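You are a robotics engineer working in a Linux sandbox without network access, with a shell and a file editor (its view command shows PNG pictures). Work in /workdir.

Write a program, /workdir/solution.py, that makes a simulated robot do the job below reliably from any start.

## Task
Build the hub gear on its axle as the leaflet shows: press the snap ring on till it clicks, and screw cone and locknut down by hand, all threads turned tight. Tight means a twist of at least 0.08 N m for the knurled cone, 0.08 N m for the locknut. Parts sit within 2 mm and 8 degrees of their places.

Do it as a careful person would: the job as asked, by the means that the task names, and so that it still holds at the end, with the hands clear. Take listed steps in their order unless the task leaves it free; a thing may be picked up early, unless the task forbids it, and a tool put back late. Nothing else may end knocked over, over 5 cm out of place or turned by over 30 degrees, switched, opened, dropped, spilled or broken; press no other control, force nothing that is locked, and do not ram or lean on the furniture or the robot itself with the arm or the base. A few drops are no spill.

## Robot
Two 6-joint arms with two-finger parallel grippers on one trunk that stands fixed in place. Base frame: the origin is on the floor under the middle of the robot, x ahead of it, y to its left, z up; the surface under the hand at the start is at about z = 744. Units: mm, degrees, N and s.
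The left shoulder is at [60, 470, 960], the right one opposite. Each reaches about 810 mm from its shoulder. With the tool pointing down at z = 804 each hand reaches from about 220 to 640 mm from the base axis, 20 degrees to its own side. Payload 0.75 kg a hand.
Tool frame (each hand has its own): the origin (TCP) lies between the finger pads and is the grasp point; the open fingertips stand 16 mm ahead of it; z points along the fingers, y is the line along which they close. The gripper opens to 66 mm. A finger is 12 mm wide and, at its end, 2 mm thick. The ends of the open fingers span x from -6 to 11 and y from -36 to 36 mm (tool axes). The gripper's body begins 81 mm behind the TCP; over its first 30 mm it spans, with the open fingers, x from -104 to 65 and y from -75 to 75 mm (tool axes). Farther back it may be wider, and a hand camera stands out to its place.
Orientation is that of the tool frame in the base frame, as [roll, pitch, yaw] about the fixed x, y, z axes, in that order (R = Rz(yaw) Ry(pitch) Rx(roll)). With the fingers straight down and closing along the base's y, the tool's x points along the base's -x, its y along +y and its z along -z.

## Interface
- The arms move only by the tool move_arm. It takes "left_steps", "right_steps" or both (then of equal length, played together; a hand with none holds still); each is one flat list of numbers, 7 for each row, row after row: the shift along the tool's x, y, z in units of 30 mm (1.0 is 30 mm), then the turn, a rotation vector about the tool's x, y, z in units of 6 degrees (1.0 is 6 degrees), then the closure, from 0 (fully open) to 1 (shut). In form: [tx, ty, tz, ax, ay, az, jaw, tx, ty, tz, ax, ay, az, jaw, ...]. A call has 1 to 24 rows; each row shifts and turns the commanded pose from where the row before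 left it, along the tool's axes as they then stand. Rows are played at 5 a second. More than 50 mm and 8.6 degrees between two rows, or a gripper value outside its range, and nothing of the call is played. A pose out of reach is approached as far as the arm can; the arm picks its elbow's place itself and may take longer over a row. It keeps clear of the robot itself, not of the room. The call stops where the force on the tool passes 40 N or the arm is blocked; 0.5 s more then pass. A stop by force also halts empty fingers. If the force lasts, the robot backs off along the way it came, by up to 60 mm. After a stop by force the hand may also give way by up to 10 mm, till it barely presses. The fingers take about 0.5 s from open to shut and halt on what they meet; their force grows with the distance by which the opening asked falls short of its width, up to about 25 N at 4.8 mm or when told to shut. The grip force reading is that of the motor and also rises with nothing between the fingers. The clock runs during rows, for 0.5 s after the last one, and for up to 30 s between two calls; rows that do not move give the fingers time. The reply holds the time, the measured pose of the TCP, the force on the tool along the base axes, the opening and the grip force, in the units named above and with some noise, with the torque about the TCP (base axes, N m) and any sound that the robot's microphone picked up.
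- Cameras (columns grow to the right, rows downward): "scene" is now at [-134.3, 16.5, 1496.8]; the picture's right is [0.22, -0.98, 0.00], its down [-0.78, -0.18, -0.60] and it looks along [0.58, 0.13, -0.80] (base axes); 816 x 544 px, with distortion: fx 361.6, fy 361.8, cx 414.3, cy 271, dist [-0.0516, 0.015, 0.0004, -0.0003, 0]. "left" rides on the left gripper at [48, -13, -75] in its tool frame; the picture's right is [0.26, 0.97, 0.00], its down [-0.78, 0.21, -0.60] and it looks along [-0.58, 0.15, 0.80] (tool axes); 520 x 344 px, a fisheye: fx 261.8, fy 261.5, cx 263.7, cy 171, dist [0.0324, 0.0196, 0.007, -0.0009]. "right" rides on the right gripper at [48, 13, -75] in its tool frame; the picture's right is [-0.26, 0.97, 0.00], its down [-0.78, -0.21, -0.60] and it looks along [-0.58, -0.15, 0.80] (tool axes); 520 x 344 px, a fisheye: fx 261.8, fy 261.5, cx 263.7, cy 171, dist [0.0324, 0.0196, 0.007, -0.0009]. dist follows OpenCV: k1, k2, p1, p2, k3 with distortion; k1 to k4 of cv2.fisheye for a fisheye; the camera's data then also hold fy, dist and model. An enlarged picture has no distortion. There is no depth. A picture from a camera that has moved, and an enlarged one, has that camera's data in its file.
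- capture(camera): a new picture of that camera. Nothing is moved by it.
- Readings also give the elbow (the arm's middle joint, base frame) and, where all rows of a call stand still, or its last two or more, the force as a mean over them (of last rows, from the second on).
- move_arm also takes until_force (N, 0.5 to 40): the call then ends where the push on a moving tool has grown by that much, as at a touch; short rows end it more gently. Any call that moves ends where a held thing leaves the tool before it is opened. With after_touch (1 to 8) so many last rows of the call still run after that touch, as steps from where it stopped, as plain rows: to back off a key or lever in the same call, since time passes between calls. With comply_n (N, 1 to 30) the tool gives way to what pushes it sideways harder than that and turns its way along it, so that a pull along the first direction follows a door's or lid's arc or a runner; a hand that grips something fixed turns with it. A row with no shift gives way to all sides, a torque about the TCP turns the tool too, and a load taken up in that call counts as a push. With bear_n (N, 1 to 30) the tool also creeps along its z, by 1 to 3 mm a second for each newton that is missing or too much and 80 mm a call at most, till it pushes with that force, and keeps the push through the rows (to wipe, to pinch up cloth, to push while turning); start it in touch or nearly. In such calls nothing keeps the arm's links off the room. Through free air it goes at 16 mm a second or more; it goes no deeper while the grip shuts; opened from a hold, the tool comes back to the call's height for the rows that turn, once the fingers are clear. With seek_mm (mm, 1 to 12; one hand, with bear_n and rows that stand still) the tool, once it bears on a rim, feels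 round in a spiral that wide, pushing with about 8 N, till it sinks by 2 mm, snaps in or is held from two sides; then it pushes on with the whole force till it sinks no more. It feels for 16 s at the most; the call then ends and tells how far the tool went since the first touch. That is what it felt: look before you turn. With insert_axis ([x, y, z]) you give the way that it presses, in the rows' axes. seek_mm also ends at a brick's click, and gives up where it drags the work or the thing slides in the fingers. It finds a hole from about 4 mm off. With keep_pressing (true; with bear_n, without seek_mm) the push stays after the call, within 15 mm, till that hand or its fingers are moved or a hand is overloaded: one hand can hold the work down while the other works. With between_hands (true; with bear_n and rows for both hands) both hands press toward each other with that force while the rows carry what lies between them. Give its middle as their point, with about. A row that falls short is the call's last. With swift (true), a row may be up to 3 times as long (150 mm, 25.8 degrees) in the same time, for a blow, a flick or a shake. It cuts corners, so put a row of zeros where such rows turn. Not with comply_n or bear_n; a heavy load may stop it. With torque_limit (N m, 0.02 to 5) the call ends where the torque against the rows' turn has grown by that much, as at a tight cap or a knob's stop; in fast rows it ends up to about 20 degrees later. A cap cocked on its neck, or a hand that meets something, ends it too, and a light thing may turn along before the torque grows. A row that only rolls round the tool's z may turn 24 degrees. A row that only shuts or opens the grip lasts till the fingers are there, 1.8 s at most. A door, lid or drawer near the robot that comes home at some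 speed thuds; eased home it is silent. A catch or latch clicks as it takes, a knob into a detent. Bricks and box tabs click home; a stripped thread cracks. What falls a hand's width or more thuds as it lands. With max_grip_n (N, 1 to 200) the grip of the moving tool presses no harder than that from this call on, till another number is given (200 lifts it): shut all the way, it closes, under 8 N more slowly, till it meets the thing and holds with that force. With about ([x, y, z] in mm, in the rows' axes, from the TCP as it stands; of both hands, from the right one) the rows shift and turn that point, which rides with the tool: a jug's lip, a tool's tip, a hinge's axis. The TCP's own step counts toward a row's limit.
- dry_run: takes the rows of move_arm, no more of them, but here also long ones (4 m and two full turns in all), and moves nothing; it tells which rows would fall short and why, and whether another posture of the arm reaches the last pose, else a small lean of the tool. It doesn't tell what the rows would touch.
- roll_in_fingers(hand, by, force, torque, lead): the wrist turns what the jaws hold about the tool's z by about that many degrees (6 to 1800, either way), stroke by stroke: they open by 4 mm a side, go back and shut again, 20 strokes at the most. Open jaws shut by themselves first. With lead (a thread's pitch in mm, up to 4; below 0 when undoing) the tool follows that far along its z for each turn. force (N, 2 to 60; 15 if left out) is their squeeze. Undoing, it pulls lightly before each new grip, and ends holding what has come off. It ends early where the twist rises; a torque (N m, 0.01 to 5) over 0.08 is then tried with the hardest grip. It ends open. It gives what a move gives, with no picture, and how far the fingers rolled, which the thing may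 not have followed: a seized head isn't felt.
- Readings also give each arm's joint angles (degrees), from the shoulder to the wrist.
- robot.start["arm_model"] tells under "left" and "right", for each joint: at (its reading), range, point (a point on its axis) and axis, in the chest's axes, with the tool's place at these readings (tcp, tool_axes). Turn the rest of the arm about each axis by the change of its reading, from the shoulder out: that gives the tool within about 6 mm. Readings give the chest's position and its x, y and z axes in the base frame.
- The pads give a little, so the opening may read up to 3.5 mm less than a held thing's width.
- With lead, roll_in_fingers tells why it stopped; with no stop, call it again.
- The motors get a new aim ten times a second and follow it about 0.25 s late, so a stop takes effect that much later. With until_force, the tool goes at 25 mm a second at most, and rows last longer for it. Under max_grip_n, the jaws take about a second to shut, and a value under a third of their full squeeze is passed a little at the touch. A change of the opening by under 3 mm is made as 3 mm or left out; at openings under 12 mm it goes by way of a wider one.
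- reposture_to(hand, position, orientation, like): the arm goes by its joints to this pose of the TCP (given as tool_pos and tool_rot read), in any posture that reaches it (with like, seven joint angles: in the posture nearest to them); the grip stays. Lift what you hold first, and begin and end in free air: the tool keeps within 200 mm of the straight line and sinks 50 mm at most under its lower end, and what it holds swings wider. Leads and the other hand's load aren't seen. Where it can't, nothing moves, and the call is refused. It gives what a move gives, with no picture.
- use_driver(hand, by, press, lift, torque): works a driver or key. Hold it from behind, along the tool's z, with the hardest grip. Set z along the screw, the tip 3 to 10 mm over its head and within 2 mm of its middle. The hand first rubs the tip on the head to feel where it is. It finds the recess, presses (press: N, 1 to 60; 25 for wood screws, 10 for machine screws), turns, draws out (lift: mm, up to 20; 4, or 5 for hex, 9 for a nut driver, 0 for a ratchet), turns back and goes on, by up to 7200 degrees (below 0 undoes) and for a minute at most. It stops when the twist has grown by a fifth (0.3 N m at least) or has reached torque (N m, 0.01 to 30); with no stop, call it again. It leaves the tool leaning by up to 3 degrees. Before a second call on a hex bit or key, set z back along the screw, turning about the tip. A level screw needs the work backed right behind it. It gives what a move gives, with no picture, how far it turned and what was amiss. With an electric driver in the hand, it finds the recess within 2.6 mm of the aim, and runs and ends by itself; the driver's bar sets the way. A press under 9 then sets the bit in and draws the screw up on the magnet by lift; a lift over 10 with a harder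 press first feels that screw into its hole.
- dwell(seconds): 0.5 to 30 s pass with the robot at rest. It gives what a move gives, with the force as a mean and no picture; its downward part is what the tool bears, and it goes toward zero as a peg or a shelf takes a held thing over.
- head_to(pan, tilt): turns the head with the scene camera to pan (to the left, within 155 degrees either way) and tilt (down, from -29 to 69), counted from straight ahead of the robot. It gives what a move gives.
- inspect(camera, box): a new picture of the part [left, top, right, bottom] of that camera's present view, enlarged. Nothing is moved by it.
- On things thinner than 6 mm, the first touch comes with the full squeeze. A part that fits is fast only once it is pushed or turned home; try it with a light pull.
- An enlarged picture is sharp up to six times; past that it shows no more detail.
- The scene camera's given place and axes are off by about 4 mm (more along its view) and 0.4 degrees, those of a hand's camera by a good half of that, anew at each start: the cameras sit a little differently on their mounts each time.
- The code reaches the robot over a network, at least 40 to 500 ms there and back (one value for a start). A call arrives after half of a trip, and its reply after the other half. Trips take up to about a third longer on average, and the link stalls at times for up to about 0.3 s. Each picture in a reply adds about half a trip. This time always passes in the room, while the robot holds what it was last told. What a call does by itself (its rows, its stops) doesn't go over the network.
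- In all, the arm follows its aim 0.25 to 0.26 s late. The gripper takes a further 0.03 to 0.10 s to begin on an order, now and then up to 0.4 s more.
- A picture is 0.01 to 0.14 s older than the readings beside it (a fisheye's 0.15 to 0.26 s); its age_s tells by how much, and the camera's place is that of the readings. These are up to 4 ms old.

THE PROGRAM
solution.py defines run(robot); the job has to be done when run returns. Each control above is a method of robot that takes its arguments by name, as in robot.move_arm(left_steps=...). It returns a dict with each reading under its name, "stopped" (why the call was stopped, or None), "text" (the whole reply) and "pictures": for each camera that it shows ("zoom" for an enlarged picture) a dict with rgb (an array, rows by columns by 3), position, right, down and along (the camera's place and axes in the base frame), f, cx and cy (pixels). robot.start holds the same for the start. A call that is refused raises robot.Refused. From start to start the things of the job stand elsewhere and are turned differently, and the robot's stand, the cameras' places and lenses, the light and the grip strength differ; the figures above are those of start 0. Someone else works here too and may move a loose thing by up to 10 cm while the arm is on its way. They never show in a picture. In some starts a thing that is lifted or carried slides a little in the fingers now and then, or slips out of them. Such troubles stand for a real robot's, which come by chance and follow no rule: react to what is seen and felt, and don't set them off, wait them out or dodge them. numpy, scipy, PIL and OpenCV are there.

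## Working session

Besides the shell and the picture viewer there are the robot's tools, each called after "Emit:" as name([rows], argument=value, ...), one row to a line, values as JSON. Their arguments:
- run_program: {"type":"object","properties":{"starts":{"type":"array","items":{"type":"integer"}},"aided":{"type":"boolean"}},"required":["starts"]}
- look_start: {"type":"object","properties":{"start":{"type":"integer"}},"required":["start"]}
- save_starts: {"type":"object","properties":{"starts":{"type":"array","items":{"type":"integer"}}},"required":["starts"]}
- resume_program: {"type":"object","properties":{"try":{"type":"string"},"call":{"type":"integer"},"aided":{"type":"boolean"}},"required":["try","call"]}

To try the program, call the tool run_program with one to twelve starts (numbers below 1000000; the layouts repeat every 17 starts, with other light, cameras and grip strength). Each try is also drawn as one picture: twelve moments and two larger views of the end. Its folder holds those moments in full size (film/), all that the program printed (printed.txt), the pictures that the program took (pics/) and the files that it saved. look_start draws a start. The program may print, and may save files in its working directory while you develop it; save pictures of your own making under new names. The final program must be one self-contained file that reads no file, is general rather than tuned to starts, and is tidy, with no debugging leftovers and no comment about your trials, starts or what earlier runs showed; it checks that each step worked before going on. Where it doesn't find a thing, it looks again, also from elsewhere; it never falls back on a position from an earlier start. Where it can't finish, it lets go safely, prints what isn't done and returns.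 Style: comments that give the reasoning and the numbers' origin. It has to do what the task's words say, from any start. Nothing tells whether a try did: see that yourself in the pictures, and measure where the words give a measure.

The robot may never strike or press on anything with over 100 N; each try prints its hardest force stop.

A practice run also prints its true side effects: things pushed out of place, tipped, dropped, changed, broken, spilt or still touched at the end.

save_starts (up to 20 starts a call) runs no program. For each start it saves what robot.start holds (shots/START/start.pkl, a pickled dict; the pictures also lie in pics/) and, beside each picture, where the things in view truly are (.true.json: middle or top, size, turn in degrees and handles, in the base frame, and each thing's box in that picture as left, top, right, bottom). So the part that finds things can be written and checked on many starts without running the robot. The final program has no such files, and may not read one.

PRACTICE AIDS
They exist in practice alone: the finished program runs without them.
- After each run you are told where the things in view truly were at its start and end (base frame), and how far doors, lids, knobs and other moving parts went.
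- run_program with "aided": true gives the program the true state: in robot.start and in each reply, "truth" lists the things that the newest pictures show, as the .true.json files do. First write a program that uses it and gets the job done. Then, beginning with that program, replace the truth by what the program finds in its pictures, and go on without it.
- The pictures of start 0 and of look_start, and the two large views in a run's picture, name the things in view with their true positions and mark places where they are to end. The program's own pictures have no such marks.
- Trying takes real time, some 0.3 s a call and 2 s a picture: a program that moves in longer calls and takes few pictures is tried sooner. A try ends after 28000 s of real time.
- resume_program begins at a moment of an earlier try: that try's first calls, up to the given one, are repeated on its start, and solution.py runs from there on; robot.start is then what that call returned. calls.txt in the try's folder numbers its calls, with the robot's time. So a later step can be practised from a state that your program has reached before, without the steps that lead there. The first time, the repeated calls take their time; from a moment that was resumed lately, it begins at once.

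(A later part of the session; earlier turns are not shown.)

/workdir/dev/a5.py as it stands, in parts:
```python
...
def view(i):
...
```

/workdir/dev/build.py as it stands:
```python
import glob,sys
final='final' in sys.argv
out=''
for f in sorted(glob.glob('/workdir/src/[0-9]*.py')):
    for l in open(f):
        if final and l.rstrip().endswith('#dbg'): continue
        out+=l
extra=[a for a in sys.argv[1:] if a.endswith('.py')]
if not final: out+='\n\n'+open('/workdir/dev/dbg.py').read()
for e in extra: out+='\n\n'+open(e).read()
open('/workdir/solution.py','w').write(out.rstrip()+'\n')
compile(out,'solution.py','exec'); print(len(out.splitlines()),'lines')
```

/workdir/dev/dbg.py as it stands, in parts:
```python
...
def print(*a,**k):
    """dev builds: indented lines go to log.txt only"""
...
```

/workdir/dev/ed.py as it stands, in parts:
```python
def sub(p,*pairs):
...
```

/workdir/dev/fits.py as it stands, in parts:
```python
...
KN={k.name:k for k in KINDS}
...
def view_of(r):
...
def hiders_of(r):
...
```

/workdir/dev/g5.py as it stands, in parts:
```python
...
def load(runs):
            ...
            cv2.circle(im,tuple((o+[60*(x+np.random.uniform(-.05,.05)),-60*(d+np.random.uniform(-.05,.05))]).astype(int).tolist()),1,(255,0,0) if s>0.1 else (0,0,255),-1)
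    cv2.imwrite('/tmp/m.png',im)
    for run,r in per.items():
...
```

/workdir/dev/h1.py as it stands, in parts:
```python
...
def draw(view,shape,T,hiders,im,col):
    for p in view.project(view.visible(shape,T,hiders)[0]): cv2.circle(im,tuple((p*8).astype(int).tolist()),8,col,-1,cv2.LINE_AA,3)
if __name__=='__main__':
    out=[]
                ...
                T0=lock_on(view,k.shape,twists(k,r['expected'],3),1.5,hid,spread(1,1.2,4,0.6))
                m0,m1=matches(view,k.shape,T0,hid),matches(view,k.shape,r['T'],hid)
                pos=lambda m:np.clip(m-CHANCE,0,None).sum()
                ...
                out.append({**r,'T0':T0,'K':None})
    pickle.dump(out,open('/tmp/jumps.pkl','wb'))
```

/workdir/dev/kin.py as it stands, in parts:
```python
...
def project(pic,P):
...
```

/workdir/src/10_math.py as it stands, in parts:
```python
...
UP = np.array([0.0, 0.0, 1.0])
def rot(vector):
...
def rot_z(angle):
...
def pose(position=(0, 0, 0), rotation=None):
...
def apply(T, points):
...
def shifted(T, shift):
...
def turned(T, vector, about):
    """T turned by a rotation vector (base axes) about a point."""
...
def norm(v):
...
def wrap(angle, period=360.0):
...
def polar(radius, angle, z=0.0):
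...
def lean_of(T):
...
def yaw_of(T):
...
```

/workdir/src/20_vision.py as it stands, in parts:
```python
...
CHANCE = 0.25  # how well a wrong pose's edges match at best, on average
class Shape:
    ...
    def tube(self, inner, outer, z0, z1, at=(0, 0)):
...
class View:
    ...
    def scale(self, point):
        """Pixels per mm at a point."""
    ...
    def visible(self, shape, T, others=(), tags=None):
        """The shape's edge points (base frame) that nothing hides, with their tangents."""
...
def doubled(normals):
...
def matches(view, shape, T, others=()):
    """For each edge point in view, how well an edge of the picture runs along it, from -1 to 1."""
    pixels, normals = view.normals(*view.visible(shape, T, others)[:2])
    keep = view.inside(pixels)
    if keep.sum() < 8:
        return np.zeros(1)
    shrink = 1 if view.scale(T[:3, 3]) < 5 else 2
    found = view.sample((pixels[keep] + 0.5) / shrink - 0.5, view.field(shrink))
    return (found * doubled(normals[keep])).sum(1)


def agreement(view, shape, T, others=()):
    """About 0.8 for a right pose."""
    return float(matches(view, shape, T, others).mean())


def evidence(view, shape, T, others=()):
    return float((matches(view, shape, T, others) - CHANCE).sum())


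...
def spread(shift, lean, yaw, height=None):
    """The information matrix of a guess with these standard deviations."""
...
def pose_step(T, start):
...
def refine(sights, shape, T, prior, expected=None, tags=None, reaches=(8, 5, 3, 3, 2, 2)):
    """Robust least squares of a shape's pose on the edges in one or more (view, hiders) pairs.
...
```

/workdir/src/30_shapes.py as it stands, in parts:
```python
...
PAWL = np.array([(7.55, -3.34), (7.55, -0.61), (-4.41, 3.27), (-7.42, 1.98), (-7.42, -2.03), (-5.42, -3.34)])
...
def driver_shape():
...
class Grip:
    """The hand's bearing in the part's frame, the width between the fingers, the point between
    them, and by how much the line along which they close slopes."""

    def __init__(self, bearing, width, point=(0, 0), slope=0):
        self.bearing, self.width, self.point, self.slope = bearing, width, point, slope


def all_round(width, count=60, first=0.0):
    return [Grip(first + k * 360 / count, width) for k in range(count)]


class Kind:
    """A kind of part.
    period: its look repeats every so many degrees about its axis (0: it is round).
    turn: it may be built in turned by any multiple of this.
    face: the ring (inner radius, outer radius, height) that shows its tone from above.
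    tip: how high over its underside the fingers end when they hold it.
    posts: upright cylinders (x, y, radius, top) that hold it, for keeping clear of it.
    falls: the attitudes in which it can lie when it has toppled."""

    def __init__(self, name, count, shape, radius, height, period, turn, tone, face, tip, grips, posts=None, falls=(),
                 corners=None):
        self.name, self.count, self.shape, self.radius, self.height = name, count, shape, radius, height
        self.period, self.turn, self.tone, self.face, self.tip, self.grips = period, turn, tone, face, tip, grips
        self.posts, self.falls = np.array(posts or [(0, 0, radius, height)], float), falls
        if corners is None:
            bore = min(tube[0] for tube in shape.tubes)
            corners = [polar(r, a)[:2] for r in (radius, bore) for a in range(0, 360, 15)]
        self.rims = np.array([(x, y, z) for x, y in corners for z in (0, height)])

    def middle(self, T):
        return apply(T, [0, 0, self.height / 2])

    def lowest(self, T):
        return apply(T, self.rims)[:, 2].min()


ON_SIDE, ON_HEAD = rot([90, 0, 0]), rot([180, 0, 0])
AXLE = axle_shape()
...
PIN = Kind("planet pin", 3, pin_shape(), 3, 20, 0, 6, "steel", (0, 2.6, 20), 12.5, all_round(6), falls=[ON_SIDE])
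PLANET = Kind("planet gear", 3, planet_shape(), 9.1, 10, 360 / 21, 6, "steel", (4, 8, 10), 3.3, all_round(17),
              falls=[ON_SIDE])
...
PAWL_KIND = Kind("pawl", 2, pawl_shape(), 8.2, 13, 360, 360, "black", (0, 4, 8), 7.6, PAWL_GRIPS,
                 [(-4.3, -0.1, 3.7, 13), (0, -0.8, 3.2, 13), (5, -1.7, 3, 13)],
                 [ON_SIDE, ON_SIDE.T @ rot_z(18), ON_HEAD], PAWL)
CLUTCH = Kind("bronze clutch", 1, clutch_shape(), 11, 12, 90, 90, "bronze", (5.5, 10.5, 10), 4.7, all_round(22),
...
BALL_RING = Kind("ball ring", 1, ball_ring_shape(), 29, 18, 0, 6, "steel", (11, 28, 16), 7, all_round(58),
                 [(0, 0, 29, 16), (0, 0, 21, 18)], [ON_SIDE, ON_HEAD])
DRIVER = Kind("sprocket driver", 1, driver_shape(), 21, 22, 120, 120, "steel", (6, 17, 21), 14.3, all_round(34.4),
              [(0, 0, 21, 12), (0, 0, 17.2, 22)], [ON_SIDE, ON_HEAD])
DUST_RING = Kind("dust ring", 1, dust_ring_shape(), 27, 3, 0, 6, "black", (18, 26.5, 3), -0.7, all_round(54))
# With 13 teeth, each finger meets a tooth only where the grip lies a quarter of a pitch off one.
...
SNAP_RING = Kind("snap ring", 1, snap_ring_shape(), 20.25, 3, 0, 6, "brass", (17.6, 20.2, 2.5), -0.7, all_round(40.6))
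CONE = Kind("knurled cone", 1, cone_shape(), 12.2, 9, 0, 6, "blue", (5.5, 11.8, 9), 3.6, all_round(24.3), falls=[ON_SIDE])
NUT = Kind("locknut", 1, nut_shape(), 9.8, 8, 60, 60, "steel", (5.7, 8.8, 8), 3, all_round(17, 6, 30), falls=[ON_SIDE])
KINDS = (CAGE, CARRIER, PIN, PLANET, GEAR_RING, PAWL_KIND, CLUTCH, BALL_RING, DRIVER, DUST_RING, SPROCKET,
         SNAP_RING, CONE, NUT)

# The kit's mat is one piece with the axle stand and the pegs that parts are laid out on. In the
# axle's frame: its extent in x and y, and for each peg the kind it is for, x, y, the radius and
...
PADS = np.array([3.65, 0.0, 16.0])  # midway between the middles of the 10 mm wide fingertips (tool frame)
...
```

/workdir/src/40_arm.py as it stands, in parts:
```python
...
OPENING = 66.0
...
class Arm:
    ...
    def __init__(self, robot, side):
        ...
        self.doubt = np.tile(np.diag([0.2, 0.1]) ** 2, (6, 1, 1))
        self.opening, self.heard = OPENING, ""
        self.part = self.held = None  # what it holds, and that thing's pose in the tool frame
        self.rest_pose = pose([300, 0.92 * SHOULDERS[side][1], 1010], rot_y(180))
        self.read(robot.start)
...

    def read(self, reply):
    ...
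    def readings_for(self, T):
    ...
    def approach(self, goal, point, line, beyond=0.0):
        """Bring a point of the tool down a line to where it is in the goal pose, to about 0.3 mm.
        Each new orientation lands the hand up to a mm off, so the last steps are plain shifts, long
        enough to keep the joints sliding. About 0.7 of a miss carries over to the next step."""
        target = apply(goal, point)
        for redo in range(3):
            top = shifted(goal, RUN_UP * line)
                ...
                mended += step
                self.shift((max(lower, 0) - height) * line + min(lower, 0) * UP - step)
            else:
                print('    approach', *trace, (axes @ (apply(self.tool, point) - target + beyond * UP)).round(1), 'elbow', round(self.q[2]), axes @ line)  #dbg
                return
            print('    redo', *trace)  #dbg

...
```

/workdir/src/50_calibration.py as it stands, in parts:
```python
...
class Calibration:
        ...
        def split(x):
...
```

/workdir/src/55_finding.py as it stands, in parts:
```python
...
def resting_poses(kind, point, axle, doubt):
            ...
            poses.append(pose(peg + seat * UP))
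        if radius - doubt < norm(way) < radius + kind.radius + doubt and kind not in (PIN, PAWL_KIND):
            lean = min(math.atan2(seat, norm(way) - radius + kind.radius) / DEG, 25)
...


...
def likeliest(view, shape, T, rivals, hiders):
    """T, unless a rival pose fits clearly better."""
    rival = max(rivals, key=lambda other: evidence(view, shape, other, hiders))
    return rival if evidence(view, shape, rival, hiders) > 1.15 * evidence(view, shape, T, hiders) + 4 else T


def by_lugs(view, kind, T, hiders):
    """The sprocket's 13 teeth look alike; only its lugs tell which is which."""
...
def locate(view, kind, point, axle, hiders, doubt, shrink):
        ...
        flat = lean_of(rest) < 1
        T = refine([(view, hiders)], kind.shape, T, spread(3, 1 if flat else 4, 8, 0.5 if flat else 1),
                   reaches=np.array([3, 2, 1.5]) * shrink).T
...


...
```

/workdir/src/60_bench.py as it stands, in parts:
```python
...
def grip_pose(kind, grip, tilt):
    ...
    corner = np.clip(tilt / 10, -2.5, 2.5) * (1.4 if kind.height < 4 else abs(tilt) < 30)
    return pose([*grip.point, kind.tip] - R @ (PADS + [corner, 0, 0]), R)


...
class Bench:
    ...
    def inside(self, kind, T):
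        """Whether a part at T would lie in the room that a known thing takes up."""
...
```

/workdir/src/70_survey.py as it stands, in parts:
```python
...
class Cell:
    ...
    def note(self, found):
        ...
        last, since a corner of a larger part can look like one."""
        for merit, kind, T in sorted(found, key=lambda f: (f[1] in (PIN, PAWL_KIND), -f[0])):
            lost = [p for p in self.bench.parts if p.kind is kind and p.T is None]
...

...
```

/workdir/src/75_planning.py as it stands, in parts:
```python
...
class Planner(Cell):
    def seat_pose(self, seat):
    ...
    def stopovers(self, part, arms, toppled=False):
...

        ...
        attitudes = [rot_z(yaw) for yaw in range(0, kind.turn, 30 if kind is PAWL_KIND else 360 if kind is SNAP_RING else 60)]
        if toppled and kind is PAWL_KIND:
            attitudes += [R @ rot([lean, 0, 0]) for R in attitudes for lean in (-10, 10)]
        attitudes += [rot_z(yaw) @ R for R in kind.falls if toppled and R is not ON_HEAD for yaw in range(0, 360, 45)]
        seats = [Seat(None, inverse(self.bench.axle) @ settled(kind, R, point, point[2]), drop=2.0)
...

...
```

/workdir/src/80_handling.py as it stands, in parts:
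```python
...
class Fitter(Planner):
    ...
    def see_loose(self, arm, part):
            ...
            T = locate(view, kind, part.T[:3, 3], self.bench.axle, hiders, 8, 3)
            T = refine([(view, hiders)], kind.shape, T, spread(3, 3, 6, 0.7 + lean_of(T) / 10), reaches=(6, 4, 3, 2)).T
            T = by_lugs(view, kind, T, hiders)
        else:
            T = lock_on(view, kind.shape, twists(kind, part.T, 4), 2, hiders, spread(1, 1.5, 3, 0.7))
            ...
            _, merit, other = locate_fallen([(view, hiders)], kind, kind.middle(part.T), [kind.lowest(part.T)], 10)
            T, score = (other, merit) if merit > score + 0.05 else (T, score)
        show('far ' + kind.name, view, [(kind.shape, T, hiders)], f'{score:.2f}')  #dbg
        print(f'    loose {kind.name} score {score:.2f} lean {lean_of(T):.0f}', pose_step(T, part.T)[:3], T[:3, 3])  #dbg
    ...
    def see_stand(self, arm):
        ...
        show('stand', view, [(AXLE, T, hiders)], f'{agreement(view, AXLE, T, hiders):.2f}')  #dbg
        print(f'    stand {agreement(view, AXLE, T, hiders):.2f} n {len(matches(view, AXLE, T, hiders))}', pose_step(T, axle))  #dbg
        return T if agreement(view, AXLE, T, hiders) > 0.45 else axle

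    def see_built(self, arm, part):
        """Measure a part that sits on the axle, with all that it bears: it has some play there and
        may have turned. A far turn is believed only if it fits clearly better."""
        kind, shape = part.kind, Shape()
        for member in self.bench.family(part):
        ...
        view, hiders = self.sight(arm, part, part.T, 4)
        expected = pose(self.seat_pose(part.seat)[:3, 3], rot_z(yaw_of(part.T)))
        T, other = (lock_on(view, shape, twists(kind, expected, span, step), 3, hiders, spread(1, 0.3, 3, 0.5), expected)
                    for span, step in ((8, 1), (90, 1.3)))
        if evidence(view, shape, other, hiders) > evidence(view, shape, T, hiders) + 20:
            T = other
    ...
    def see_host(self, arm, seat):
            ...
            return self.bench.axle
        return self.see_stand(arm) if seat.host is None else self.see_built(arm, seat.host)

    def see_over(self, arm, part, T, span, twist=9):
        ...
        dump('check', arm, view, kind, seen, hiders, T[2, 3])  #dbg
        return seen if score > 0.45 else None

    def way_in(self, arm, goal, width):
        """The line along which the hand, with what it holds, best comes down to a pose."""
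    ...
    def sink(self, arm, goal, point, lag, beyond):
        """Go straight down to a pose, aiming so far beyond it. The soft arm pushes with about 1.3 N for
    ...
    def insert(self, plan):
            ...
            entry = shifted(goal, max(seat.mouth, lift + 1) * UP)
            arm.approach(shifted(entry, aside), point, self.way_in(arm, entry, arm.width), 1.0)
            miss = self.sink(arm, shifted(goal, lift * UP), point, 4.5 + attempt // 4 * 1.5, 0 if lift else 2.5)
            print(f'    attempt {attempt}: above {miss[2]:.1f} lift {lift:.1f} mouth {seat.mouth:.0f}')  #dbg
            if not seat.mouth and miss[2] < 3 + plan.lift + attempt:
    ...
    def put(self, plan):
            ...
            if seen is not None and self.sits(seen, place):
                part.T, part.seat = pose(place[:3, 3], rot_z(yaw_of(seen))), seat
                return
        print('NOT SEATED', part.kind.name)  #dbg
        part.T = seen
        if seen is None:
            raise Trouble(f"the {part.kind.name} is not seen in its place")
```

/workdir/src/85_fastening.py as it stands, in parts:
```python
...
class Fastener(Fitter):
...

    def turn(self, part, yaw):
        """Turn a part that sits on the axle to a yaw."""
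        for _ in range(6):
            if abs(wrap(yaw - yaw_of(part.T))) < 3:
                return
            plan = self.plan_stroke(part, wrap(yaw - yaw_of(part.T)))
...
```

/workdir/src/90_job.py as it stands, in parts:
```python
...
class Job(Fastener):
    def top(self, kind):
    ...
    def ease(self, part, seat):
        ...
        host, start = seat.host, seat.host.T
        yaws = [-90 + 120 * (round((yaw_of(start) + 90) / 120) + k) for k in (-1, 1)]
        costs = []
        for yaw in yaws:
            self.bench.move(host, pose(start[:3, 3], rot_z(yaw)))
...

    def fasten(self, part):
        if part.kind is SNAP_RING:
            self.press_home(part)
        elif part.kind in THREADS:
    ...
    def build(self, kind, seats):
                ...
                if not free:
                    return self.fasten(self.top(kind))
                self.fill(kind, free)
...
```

```bash
cd /workdir; cat > dev/h2.py <<'EOF'
exec(open('/workdir/dev/h1.py').read().split("if __name__")[0])
J=pickle.load(open('/tmp/jumps.pkl','rb'))
def ev2(view,shape,T,others,sig=0.25):
    pixels,normals=view.normals(*view.visible(shape,T,others)[:2]); keep=view.inside(pixels)
    m=matches(view,shape,T,others); p=pixels[keep]/view.scale(T[:3,3])
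    d2=((p[:,None]-p)**2).sum(2); w=1/np.exp(-d2/(2*sig**2)).sum(1)
    return float((w*(m-CHANCE)).sum())
ims=[]
for i,r in enumerate(J):
    k=KN[r['kind']]; view,hid=view_of(r),hiders_of(r)
    if norm(pose_step(r['T0'],r['T'])[3:])>2 or norm(pose_step(r['T0'],r['T'])[:3])>1.5:
        print(i,r['run'],k.name,*[f"{ev2(view,k.shape,r['T0'],hid,s):.0f}/{ev2(view,k.shape,r['T'],hid,s):.0f}" for s in (0.01,0.15,0.25,0.4)])
    if str(i) in sys.argv[1:]:
        pair=[]
        for T in (r['T0'],r['T']):
            im=np.clip(255*(view.rgb/255)**0.6,0,255).astype(np.uint8)[...,::-1].copy(); draw(view,k.shape,T,hid,im,(0,255,0))
            c=view.project(k.middle(r['T0'])).astype(int); h=int(view.scale(r['T'][:3,3])*12)
            im=cv2.getRectSubPix(im,(2*h,2*h),tuple(map(float,c))); im=cv2.resize(im,(380,380),interpolation=cv2.INTER_CUBIC); cv2.putText(im,str(i),(5,20),0,0.7,(0,255,255),2); pair.append(im)
        ims.append(np.hstack(pair))
if len(ims)%2: ims.append(ims[0]*0)
if ims: cv2.imwrite('/tmp/m.png',np.vstack([np.hstack(ims[i:i+2]) for i in range(0,len(ims),2)]))
EOF
python3 dev/h2.py 4 7 13 16 26 29
```

```text
0 051_start1 planet pin 42/11 38/9 31/6 20/4
1 051_start1 planet pin 15/41 13/38 10/31 6/20
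2 051_start1 planet pin 17/49 16/43 13/33 9/22
3 051_start6 planet pin 3/33 3/26 4/18 3/11
4 052_start37 planet pin 34/44 31/30 27/26 18/17
5 052_start37 planet pin 23/40 20/14 18/11 12/7
6 052_start37 planet pin 1/40 -8/25 -7/20 -5/13
7 052_start37 planet pin 42/60 39/29 34/25 22/17
8 052_start37 pawl -12/92 -11/78 -11/68 -8/44
9 052_start42 planet pin 41/54 37/49 29/39 18/25
10 052_start42 gear ring -19/379 -20/370 -18/336 -17/282
11 052_start42 ball ring 114/264 114/264 112/260 102/247
13 052_start44 planet pin 22/30 20/25 18/22 12/15
16 052_start45 planet pin 38/47 34/32 30/28 20/18
19 052_start47 bronze clutch 30/130 27/125 24/114 19/81
23 052_start50 ball ring -104/174 -103/172 -99/165 -81/140
24 052_start51 planet pin 12/12 12/12 10/9 7/6
25 052_start52 planet pin 36/18 34/18 28/16 18/11
26 053_start53 pawl 87/103 81/80 64/55 36/29
27 053_start54 planet pin 29/41 22/17 18/14 12/9
28 053_start54 pawl -15/77 -17/74 -18/66 -12/43
29 053_start58 pawl 86/108 81/81 65/55 37/29
32 053_start62 locknut 64/91 66/90 62/84 44/61
```

View /tmp/m.png

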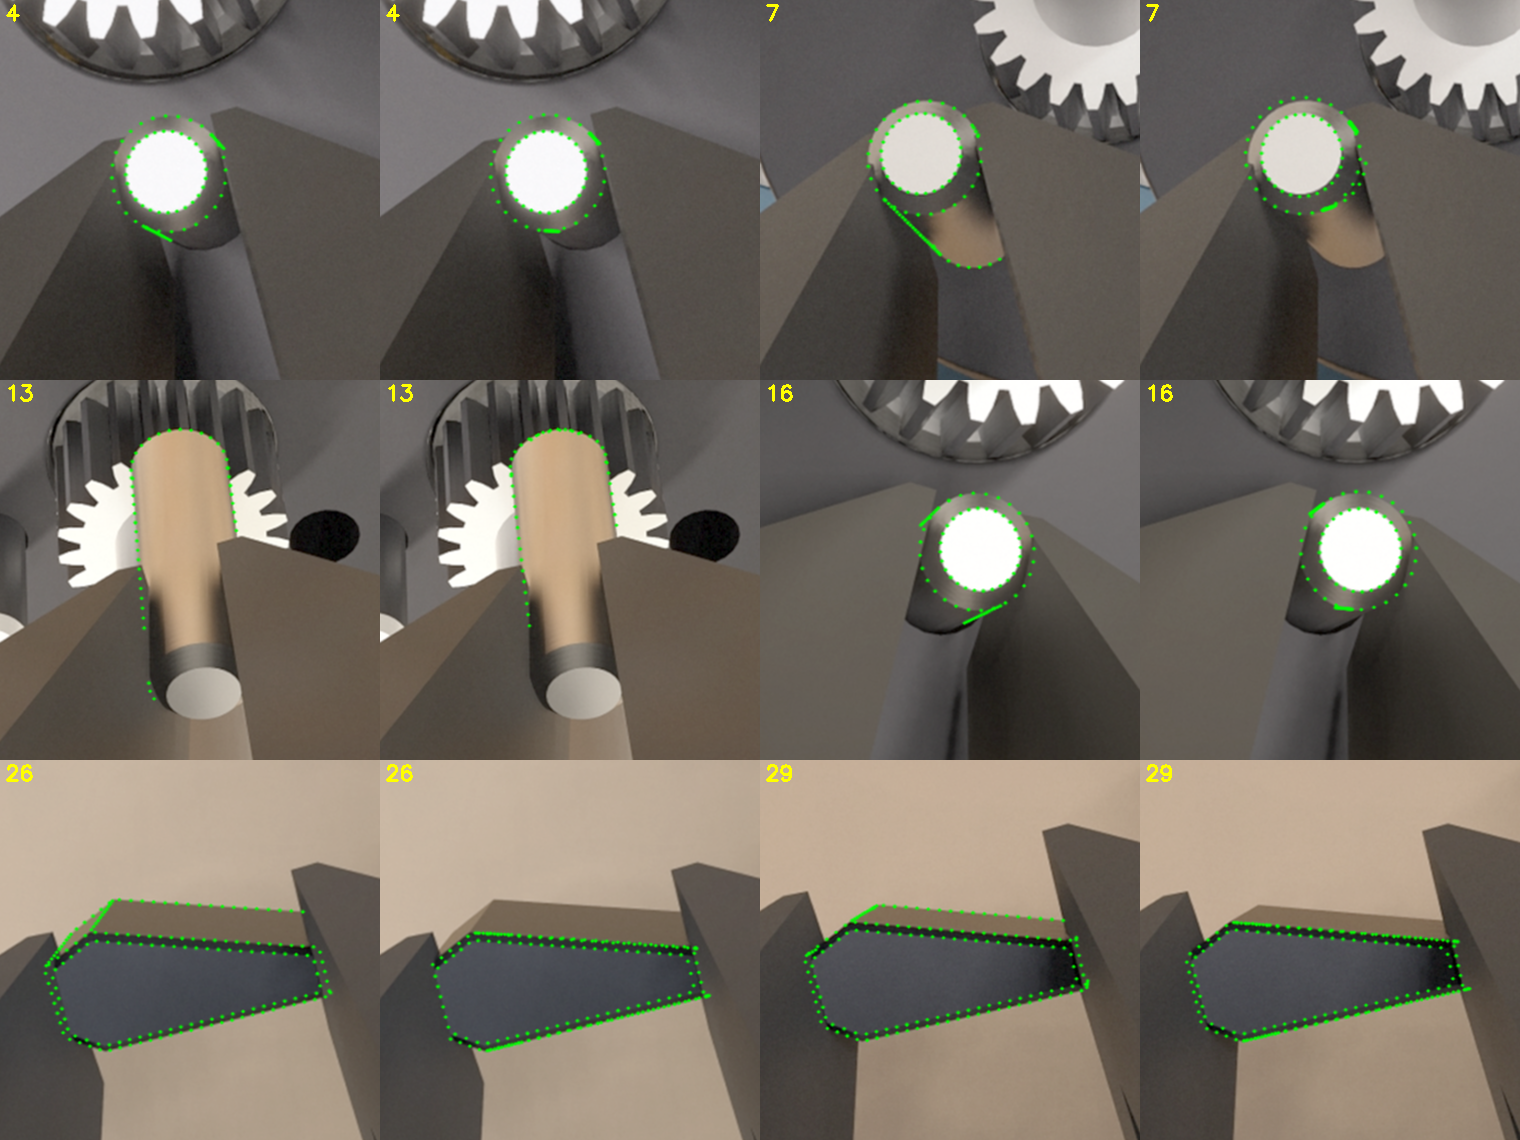

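```bash
cd /workdir; cat > /tmp/e.py <<'EOF'
exec(open('/workdir/dev/ed.py').read())
sub('src/20_vision.py',
('''    """For each edge point in view, how well an edge of the picture runs along it, from -1 to 1."""
    pixels, normals = view.normals(*view.visible(shape, T, others)[:2])
    keep = view.inside(pixels)
    if keep.sum() < 8:
        return np.zeros(1)
''','''    """For each edge point in view, how well an edge of the picture runs along it (from -1 to 1), and its pixel."""
    pixels, normals = view.normals(*view.visible(shape, T, others)[:2])
    keep = view.inside(pixels)
    if keep.sum() < 8:
        return np.zeros(1), np.zeros((1, 2))
'''),
('''    return (found * doubled(normals[keep])).sum(1)
''','''    return (found * doubled(normals[keep])).sum(1), pixels[keep]
'''),
('float(matches(view, shape, T, others).mean())','float(matches(view, shape, T, others)[0].mean())'),
('float((matches(view, shape, T, others) - CHANCE).sum())','float((matches(view, shape, T, others)[0] - CHANCE).sum())'))
sub('src/55_finding.py',
('''    """T, unless a rival pose fits clearly better."""
    rival = max(rivals, key=lambda other: evidence(view, shape, other, hiders))
    return rival if evidence(view, shape, rival, hiders) > 1.15 * evidence(view, shape, T, hiders) + 4 else T
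''','''    """T, unless a rival pose fits clearly better. Points that fall within a third of a mm count as
    one, or a pose would win by piling its edges up on one edge of the picture."""
    def merit(other):
        scores, pixels = matches(view, shape, other, hiders)
        apart = np.linalg.norm(pixels[:, None] - pixels, axis=2) / view.scale(T[:3, 3])
        return ((scores - CHANCE) / np.exp(-(3 * apart) ** 2).sum(1)).sum()

    rival = max(rivals, key=merit)
    return rival if merit(rival) > 1.15 * merit(T) + 3 else T
'''),
('''        if radius - doubt < norm(way) < radius + kind.radius + doubt and kind not in (PIN, PAWL_KIND):''',
 '''        if radius - doubt < norm(way) < radius + kind.radius + doubt and kind not in SLIM:'''),
('''spread(3, 1 if flat else 4, 8, 0.5 if flat else 1),''','''spread(3, 0.2 if kind in SLIM else 1 if flat else 4, 8, 0.5 if flat else 1),'''))
sub('src/70_survey.py',('(f[1] in (PIN, PAWL_KIND), -f[0])','(f[1] in SLIM, -f[0])'))
sub('src/30_shapes.py',
('''    """The hand's bearing in the part's frame, the width between the fingers, the point between
    them, and by how much the line along which they close slopes."""

    def __init__(self, bearing, width, point=(0, 0), slope=0):
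        self.bearing, self.width, self.point, self.slope = bearing, width, point, slope


def all_round(width, count=60, first=0.0):
    return [Grip(first + k * 360 / count, width) for k in range(count)]
''','''    """The hand's bearing in the part's frame, the width between the fingers, the point between
    them, by how much the line along which they close slopes, and how far they reach past the point."""

    def __init__(self, bearing, width, point=(0, 0), slope=0, past=0):
        self.bearing, self.width, self.point, self.slope, self.past = bearing, width, point, slope, past


def all_round(width, count=60, first=0.0, past=0):
    return [Grip(first + k * 360 / count, width, past=past) for k in range(count)]


def circles(*profile):
    """Points on the circles that have these radii and heights."""
    return [polar(r, a, z) for r, z in profile for a in range(0, 360, 15)]
'''),
('''    falls: the attitudes in which it can lie when it has toppled."""
''','''    falls: the attitudes in which it can lie when it has toppled.
    rims: its outermost points, if it is no plain tube."""
'''),
('''                 corners=None):''','''                 rims=None):'''),
('''        if corners is None:
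            bore = min(tube[0] for tube in shape.tubes)
            corners = [polar(r, a)[:2] for r in (radius, bore) for a in range(0, 360, 15)]
        self.rims = np.array([(x, y, z) for x, y in corners for z in (0, height)])
''','''        self.rims = np.array(rims or circles(*product((radius, min(tube[0] for tube in shape.tubes)), (0, height))))
'''),
('''[ON_SIDE, ON_SIDE.T @ rot_z(18), ON_HEAD], PAWL)''','''[ON_SIDE, ON_SIDE.T @ rot_z(18), ON_HEAD], [(x, y, z) for x, y in PAWL for z in (0, 13)])'''),
('''DRIVER = Kind("sprocket driver", 1, driver_shape(), 21, 22, 120, 120, "steel", (6, 17, 21), 14.3, all_round(34.4),
              [(0, 0, 21, 12), (0, 0, 17.2, 22)], [ON_SIDE, ON_HEAD])
''','''# The driver is held by its flange, which the fingers meet first whichever way it lies.
DRIVER = Kind("sprocket driver", 1, driver_shape(), 21, 22, 120, 120, "steel", (6, 17, 21), 10, all_round(42.1, past=2),
              [(0, 0, 21, 12), (0, 0, 17.2, 22)], [ON_SIDE, rot([113, 0, 0]), ON_HEAD],
              circles((4.9, 0), (15, 0), (21, 8), (21, 12), (17.2, 22)))
'''),
('''         SNAP_RING, CONE, NUT)
''','''         SNAP_RING, CONE, NUT)
SLIM = (PIN, PAWL_KIND)  # these cannot lean on the mat: they stand upright or they lie
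'''))
sub('src/60_bench.py',('R @ (PADS + [corner, 0, 0]), R)','R @ (PADS + [corner, 0, -grip.past]), R)'))
sub('src/75_planning.py',
('''        if toppled and kind is PAWL_KIND:
            attitudes += [R @ rot([lean, 0, 0]) for R in attitudes for lean in (-10, 10)]
''','''        leans = {PAWL_KIND: (-10, 10), DRIVER: (17,)}.get(kind, ())
        attitudes += [rot_z(yaw) @ rot([lean, 0, 0]) for lean in leans if toppled for yaw in range(0, 360, 30)]
'''))
sub('src/80_handling.py',
('''            T = refine([(view, hiders)], kind.shape, T, spread(3, 3, 6, 0.7 + lean_of(T) / 10), reaches=(6, 4, 3, 2)).T
            T = by_lugs(view, kind, T, hiders)
''','''            prior = spread(3, 0.2 if kind in SLIM else 3, 6, 0.7 + lean_of(T) / 10)
            T = by_lugs(view, kind, refine([(view, hiders)], kind.shape, T, prior, reaches=(6, 4, 3, 2)).T, hiders)
'''),
('''            T, score = (other, merit) if merit > score + 0.05 else (T, score)
''','''            if merit > score + 0.05 and not (kind in SLIM and lean_of(T) < 1 < lean_of(other) < 15 and score > 0.42):
                T, score = other, merit
'''),
('''len(matches(view, AXLE, T, hiders))''','''len(matches(view, AXLE, T, hiders)[0])'''),
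('''    def see_built(self, arm, part):
        """Measure a part that sits on the axle, with all that it bears: it has some play there and
        may have turned. A far turn is believed only if it fits clearly better."""
''','''    def see_built(self, arm, part, turns=True):
        """Measure a part that sits on the axle, with all that it bears: it has some play there and
        may have turned. A far turn is believed only if it fits clearly better, and none at all
        without `turns`."""
'''),
('''                    for span, step in ((8, 1), (90, 1.3)))
''','''                    for span, step in ((8 * turns, 1), (90 * turns, 1.3)))
'''),
('''3, hiders, spread(1, 0.3, 3, 0.5), expected)
''','''3, hiders, prior, expected)
'''),
('''        expected = pose(self.seat_pose(part.seat)[:3, 3], rot_z(yaw_of(part.T)))
''','''        expected = pose(self.seat_pose(part.seat)[:3, 3], rot_z(yaw_of(part.T)))
        prior = spread(1, 0.3, 3 if turns else 0.1, 0.5)
'''),
('''        return self.see_stand(arm) if seat.host is None else self.see_built(arm, seat.host)
''','''        if seat.host is None:
            return self.see_stand(arm)
        # A held ball ring hides all that would show how the gear ring is turned.
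        return self.see_built(arm, seat.host, arm.part.kind is not BALL_RING)
'''),
('''        return seen if score > 0.45 else None
''','''        # Seen from above, an empty hole looks somewhat like a pin's end.
        return seen if score > (0.62 if kind is PIN else 0.45) else None
'''),
('''            arm.approach(shifted(entry, aside), point, self.way_in(arm, entry, arm.width), 1.0)
            miss = self.sink(arm, shifted(goal, lift * UP), point, 4.5 + attempt // 4 * 1.5, 0 if lift else 2.5)
''','''            off = arm.approach(shifted(entry, aside), point, self.way_in(arm, entry, arm.width), 1.0)
            # So far off, a push would only bear on the rim and shove the host about.
            lag = 0 if seat.mouth and off > 1.4 + leeway else 4.5 + attempt // 4 * 1.5
            miss = self.sink(arm, shifted(goal, lift * UP), point, lag, 0 if lift else 2.5)
'''),
('''                part.T, part.seat = pose(place[:3, 3], rot_z(yaw_of(seen))), seat
                return
''','''                part.T, part.seat = pose(place[:3, 3], rot_z(yaw_of(seen))), seat
                if seat.local[:2, 3].any():
                    self.see_built(arm, seat.host)  # a push beside the axle may have turned it
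                return
'''))
sub('src/40_arm.py',
('''        self.opening, self.heard = OPENING, ""
''','''        self.sticking = 0.5  # by how many mm more the waist trails in the small steps of a fine approach
        self.opening, self.heard = OPENING, ""
'''),
('''        enough to keep the joints sliding. About 0.7 of a miss carries over to the next step."""
        target = apply(goal, point)
''','''        enough to keep the joints sliding. About 0.7 of a miss carries over to the next step. Returns
        how far to the side the point ends."""
        target, across = apply(goal, point), polar(1, self.readings_for(goal)[0] + 90)
        ahead = -np.sign(line @ across) * across
'''),
('''min(lower, 0) * UP - step)
''','''min(lower, 0) * UP - step + self.sticking / 3 * ahead)
'''),
('''axes @ line)  #dbg
                return
''','''axes @ line, round(self.sticking, 1))  #dbg
                miss = apply(self.tool, point) - target
                self.sticking = np.clip(self.sticking - 0.2 * np.clip(miss @ ahead, -1, 1), 0, 2.5)
                return norm(miss[:2])
'''))
sub('src/85_fastening.py',
('''            if abs(wrap(yaw - yaw_of(part.T))) < 3:
''','''            if abs(wrap(yaw - yaw_of(part.T))) < 3.5:
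'''),
('''    def turn(self, part, yaw):
        """Turn a part that sits on the axle to a yaw."""
''','''    def due_yaw(self, part):
        """The nearest yaw at which a built part stands as the leaflet draws it."""
        return yaw_of(part.T) - wrap(yaw_of(part.T) - yaw_of(self.seat_pose(part.seat)), part.kind.turn)

    def turn(self, part, yaw):
        """Turn a part that sits on the axle to a yaw."""
'''))
sub('src/90_job.py',
('''        yaws = [-90 + 120 * (round((yaw_of(start) + 90) / 120) + k) for k in (-1, 1)]
        costs = []
''','''        yaws, costs = [self.due_yaw(host) + third for third in (-120, 120)], []
'''),
('''    def fasten(self, part):
        if part.kind is SNAP_RING:
''','''    def finish(self, part):
        """What is left to do when the last part of a step is in its seat."""
        if part.kind in (PLANET, PAWL_KIND):
            self.turn(part.seat.host, self.due_yaw(part.seat.host))
        elif part.kind is SNAP_RING:
'''),
('self.fasten(self.top(kind))','self.finish(self.top(kind))'))
EOF
python3 /tmp/e.py && python3 dev/build.py && sed -i 's/m=matches(view,shape,T,others);/m=matches(view,shape,T,others)[0];/' dev/h2.py && sed -i "s/m0,m1=matches(view,k.shape,T0,hid),matches(view,k.shape,r\['T'\],hid)/m0,m1=matches(view,k.shape,T0,hid)[0],matches(view,k.shape,r['T'],hid)[0]/" dev/h1.py; grep -n "matches(" src/* dev/dbg*.py dev/core.py | grep -v "^dev/core" ; cat dev/x44.py; cat dev/x51.py; ls dev
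```

```text
src/20_vision.py:225:def matches(view, shape, T, others=()):
src/20_vision.py:238:    return float(matches(view, shape, T, others).mean())
src/20_vision.py:242:    return float((matches(view, shape, T, others) - CHANCE).sum())
src/80_handling.py:72:        print(f'    stand {agreement(view, AXLE, T, hiders):.2f} n {len(matches(view, AXLE, T, hiders))}', pose_step(T, axle))  #dbg
def run(robot):
    robot=Counted(robot); job=restore(robot,'/workdir/runs/041_start26/ck/fcone.pkl')
    try:
        part=[p for p in job.bench.parts if p.kind is NUT][0]
        arm=job.arms[1]
        for b in (0,10,20,30,40):
            plan=Plan(0,arm,part,(b,19,(0,0)),2)
            job.hover(plan); job.see_loose(arm,part); y0=yaw_of(part.T)
            arm.opening=30; arm.approach(plan.tool,PADS,job.way_in(arm,plan.tool,30))
            arm.send([],0,rest=2); print(b,y0,arm.width)
            show('shut',arm.look(apply(part.T,[0,0,4]),18),[(NUT.shape,part.T)],f'{b} {arm.width}')
            job.let_go(arm,22)
    except Trouble as t: print('Trouble',t)
import random,re
LAST=CLUTCH; POOL=['ball cage','planet carrier','planet pin','planet pin','planet pin','planet gear','planet gear','gear ring','pawl','pawl','pawl','bronze clutch']; NDROP=4; SALT=0
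_run=run
def run(robot):
    seed=int(re.search(r'start(\d+)',os.getcwd()).group(1)); rnd=random.Random(seed+SALT)
    todo=rnd.sample(POOL,NDROP)
    travel=Cell.travel; troubles=[0]
    def dropping(self,arm,goal,opening=None,rest=2):
        if arm.part is None or arm.part.kind.name not in todo or troubles[0]: return travel(self,arm,goal,opening,rest)
        name=arm.part.kind.name; todo.remove(name); go=arm.go
        def cut(path,opening=None,rest=1):
            del arm.go
            k=rnd.randrange(2,len(path))
            if k>2: go(path[:k-2],rest=0)
            go(path[k-2:k+2],arm.width+8,rest=3)
            print('RESULT dropped',name,apply(inverse(self.bench.axle),apply(arm.tool,PADS)).round())
            arm.part=None
            raise Trouble('dropped')
        arm.go=cut
        travel(self,arm,goal,opening,rest)
    Cell.travel=dropping
    steps,survey,put=Job.steps,Cell.survey,Fitter.put
    def fewer(self):
        for kind,seats in steps(self):
            yield kind,seats
            if kind is LAST: return
    def counted(self):
        troubles[0]+=bool(self.first_views)
        if troubles[0]>5: print('Not done: too many troubles'); raise SystemError
        survey(self)
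    def putting(self,plan):
        put(self,plan)
        if plan.part.built and not any(not p.built and (p.T is None or lean_of(p.T)>20) for p in self.bench.parts): troubles[0]=0
    Job.steps,Cell.survey,Fitter.put=fewer,counted,putting
    _run(robot)
__pycache__
a1.py
a2.py
a3.py
a31.py
a32.py
a4.py
a5.py
a6.py
a7.py
a8.py
after.sh
b1.py
b2.py
b3.py
b4.py
b5.py
b6.py
b7.py
ba.py
build.py
c1.py
c2.py
c3.py
c4.py
c5.py
c6.py
core.py
dbg.py
ed.py
f1.pkl
f1.py
f20.py
f21.py
f22.py
f23.py
fits.py
g1.py
g2.py
g3.py
g4.py
g5.py
g6.py
h1.py
h2.py
kin.py
mont.py
mv.py
off.py
p1.pkl
p1.py
p10.py
p11.py
p12.py
p2.pkl
p2.py
p3.py
p4.py
p5.py
p6.pkl
p6.py
p7.py
p8.py
p9.py
pio.py
plot.py
s1.py
s2.py
s3.pkl
s3.py
s4.pkl
s4.py
s5.pkl
s5.py
s6.py
s7.py
s8.py
seq.py
sumry.py
truth.py
x1.py
x2.py
x3.py
x30.py
x31.py
x32.py
x33.py
x34.py
x4.py
x40.py
x41.py
x42.py
x43.py
x44.py
x45.py
x46.py
x47.py
x5.py
x50.py
x51.py
x6.py
x7.py
x8.py
x9.pyTraceback (most recent call last):
  File "/tmp/e.py", line 2, in <module>
    sub('src/20_vision.py',
    ~~~^^^^^^^^^^^^^^^^^^^^
    ('''    """For each edge point in view, how well an edge of the picture runs along it, from -1 to 1."""
    ^^^^^^^^^^^^^^^^^^^^^^^^^^^^^^^^^^^^^^^^^^^^^^^^^^^^^^^^^^^^^^^^^^^^^^^^^^^^^^^^^^^^^^^^^^^^^^^^^^^^^^^
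    ...<13 lines>...
    ('float(matches(view, shape, T, others).mean())','float(matches(view, shape, T, others)[0].mean())'),
    ^^^^^^^^^^^^^^^^^^^^^^^^^^^^^^^^^^^^^^^^^^^^^^^^^^^^^^^^^^^^^^^^^^^^^^^^^^^^^^^^^^^^^^^^^^^^^^^^^^^^^
    ('float((matches(view, shape, T, others) - CHANCE).sum())','float((matches(view, shape, T, others)[0] - CHANCE).sum())'))
    ^^^^^^^^^^^^^^^^^^^^^^^^^^^^^^^^^^^^^^^^^^^^^^^^^^^^^^^^^^^^^^^^^^^^^^^^^^^^^^^^^^^^^^^^^^^^^^^^^^^^^^^^^^^^^^^^^^^^^^^^^
  File "<string>", line 2, in sub
FileNotFoundError: [Errno 2] No such file or directory: '/workdir/src/src/20_vision.py'
```

```bash
cd /workdir; cat dev/ed.py; sed -i "s#sub('src/#sub('#" /tmp/e.py; python3 /tmp/e.py && python3 dev/build.py && sed -i 's/m=matches(view,shape,T,others);/m=matches(view,shape,T,others)[0];/' dev/h2.py && sed -i "s/m0,m1=matches(view,k.shape,T0,hid),matches(view,k.shape,r\['T'\],hid)/m0,m1=matches(view,k.shape,T0,hid)[0],matches(view,k.shape,r['T'],hid)[0]/" dev/h1.py; cat dev/dbg.py
```

```text
def sub(p,*pairs):
    p='/workdir/src/'+p; s=open(p).read()
    for a,b in pairs:
        assert s.count(a)==1,(p,a,s.count(a))
        s=s.replace(a,b)
    open(p,'w').write(s)
def swap(p,a,b,new):
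    """replace from a up to (not including) b"""
    p='/workdir/src/'+p; s=open(p).read(); i=s.index(a); j=s.index(b,i+1) if b else len(s)
    open(p,'w').write(s[:i]+new+s[j:])
2518 lines
import pickle, os, time
np.set_printoptions(suppress=True,linewidth=200,precision=2)
LOG=[]
def overlay(view,items,scale=1,gain=1.0):
    im=np.clip(view.rgb[:,:,::-1]*gain,0,255).astype(np.uint8).copy()
    if scale!=1: im=cv2.resize(im,None,fx=scale,fy=scale,interpolation=cv2.INTER_CUBIC)
    cols=[(0,255,0),(255,0,255),(0,255,255),(0,0,255),(255,255,0)]
    for i,it in enumerate(items):
        shape,T=it[:2]; others=it[2] if len(it)>2 else ()
        p,t,_=view.visible(shape,T,others)
        for u,v in view.project(p):
            if abs(u)<5000 and abs(v)<5000: cv2.circle(im,(int(round(((u+.5)*scale-.5)*16)),int(round(((v+.5)*scale-.5)*16))),12,cols[i%5],-1,cv2.LINE_AA,4)
    return im
def grid(ims,cols,w=None):
    if w: ims=[cv2.resize(i,(w,int(w*i.shape[0]/i.shape[1])),interpolation=cv2.INTER_AREA if w<i.shape[1] else cv2.INTER_CUBIC) for i in ims]
    H=max(i.shape[0] for i in ims); W=max(i.shape[1] for i in ims)
    ims=[cv2.copyMakeBorder(i,0,H-i.shape[0],0,W-i.shape[1],0) for i in ims]
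    while len(ims)%cols: ims.append(ims[0]*0)
    return np.vstack([np.hstack(ims[i:i+cols]) for i in range(0,len(ims),cols)])
def label(im,s,y=14):
    cv2.putText(im,s,(3,y),0,0.45,(0,0,0),3); cv2.putText(im,s,(3,y),0,0.45,(0,255,255),1); return im
_N=[0]
def show(name,view,items=(),text=''):
    if view is None or not os.path.exists('pics') and 'runs' not in os.getcwd(): return
    os.makedirs('dbg',exist_ok=True); _N[0]+=1
    cv2.imwrite('dbg/%03d_%s.jpg'%(_N[0],name.replace(' ','-')),label(overlay(view,items,gain=1.15),text,30),[1,88])
    return _N[0]

class Counted:
    """wraps the robot: counts calls so that checkpoints know their call number"""
    def __init__(s,r,n=0): s._r=r; s.n=n; s.start=r.start; s.Refused=r.Refused
    def __getattr__(s,name):
        f=getattr(s._r,name)
        def g(**k):
            s.n+=1; return f(**k)
        return g
class _P(pickle.Pickler):
    def persistent_id(s,o):
        if isinstance(o,Counted): return ('robot',)
        if isinstance(o,Kind): return ('kind',o.name)
        if isinstance(o,type) and o.__name__ in globals() and globals()[o.__name__] is o and o.__module__==Kind.__module__: return ('class',o.__name__)
        if isinstance(o,Grip):
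            for k in KINDS:
                for i,g in enumerate(k.grips):
                    if g is o: return ('grip',k.name,i)
def checkpoint(robot,obj,name):
    os.makedirs('ck',exist_ok=True)
    with open(f'ck/{name}.pkl','wb') as f: _P(f).dump((robot.n,robot.start['pictures'],obj))
    print(f'== checkpoint {name} call {robot.n}')
def restore(robot,path):
    class U(pickle.Unpickler):
        def persistent_load(s,p):
            if p[0]=='robot': return robot
            if p[0]=='class': return globals()[p[1]]
            k=[k for k in KINDS if k.name==p[1]][0]
            return k if p[0]=='kind' else k.grips[p[2]]
    n,pics,obj=U(open(path,'rb')).load(); robot.n=n; robot.start=dict(robot.start,pictures=pics); return obj
_print=print
def print(*a,**k):
    """dev builds: indented lines go to log.txt only"""
    if os.getcwd()!='/workdir':
        with open('log.txt','a') as f: _print(*a,**k,file=f)
        if not (a and isinstance(a[0],str) and a[0].startswith(('Trouble','Not','Done','RESULT'))): return
        t=a[0].replace('; the commanded pose is now the measured one','').replace('Trouble: ','T: ')[:120]
        if t.startswith('T: '):
            if t in LOG or 'dropped' in t: return
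            LOG.append(t)
        a=(t,)+a[1:]
    _print(*a,**k)
def dump(tag,arm,view,kind,T,hiders,truez=None):
    """keeps what is needed to redo a fit offline"""
    def nm(s):
        if s is AXLE: return 'axle'
        for k in KINDS:
            if k.shape is s: return k.name
        return ('fingers',arm.width+1.3*(arm.part is not None))
    with open('fits.pkl','ab') as f:
        pickle.dump(dict(tag=tag,png=cv2.imencode('.png',view.rgb.astype(np.uint8))[1],side=arm.side,camera=view.camera,f=view.f,centre=view.centre,kind=kind.name,T=T,hiders=[(nm(s),P,g) for s,P,g in hiders],truez=truez,tool=arm.tool,width=arm.width),f)
```

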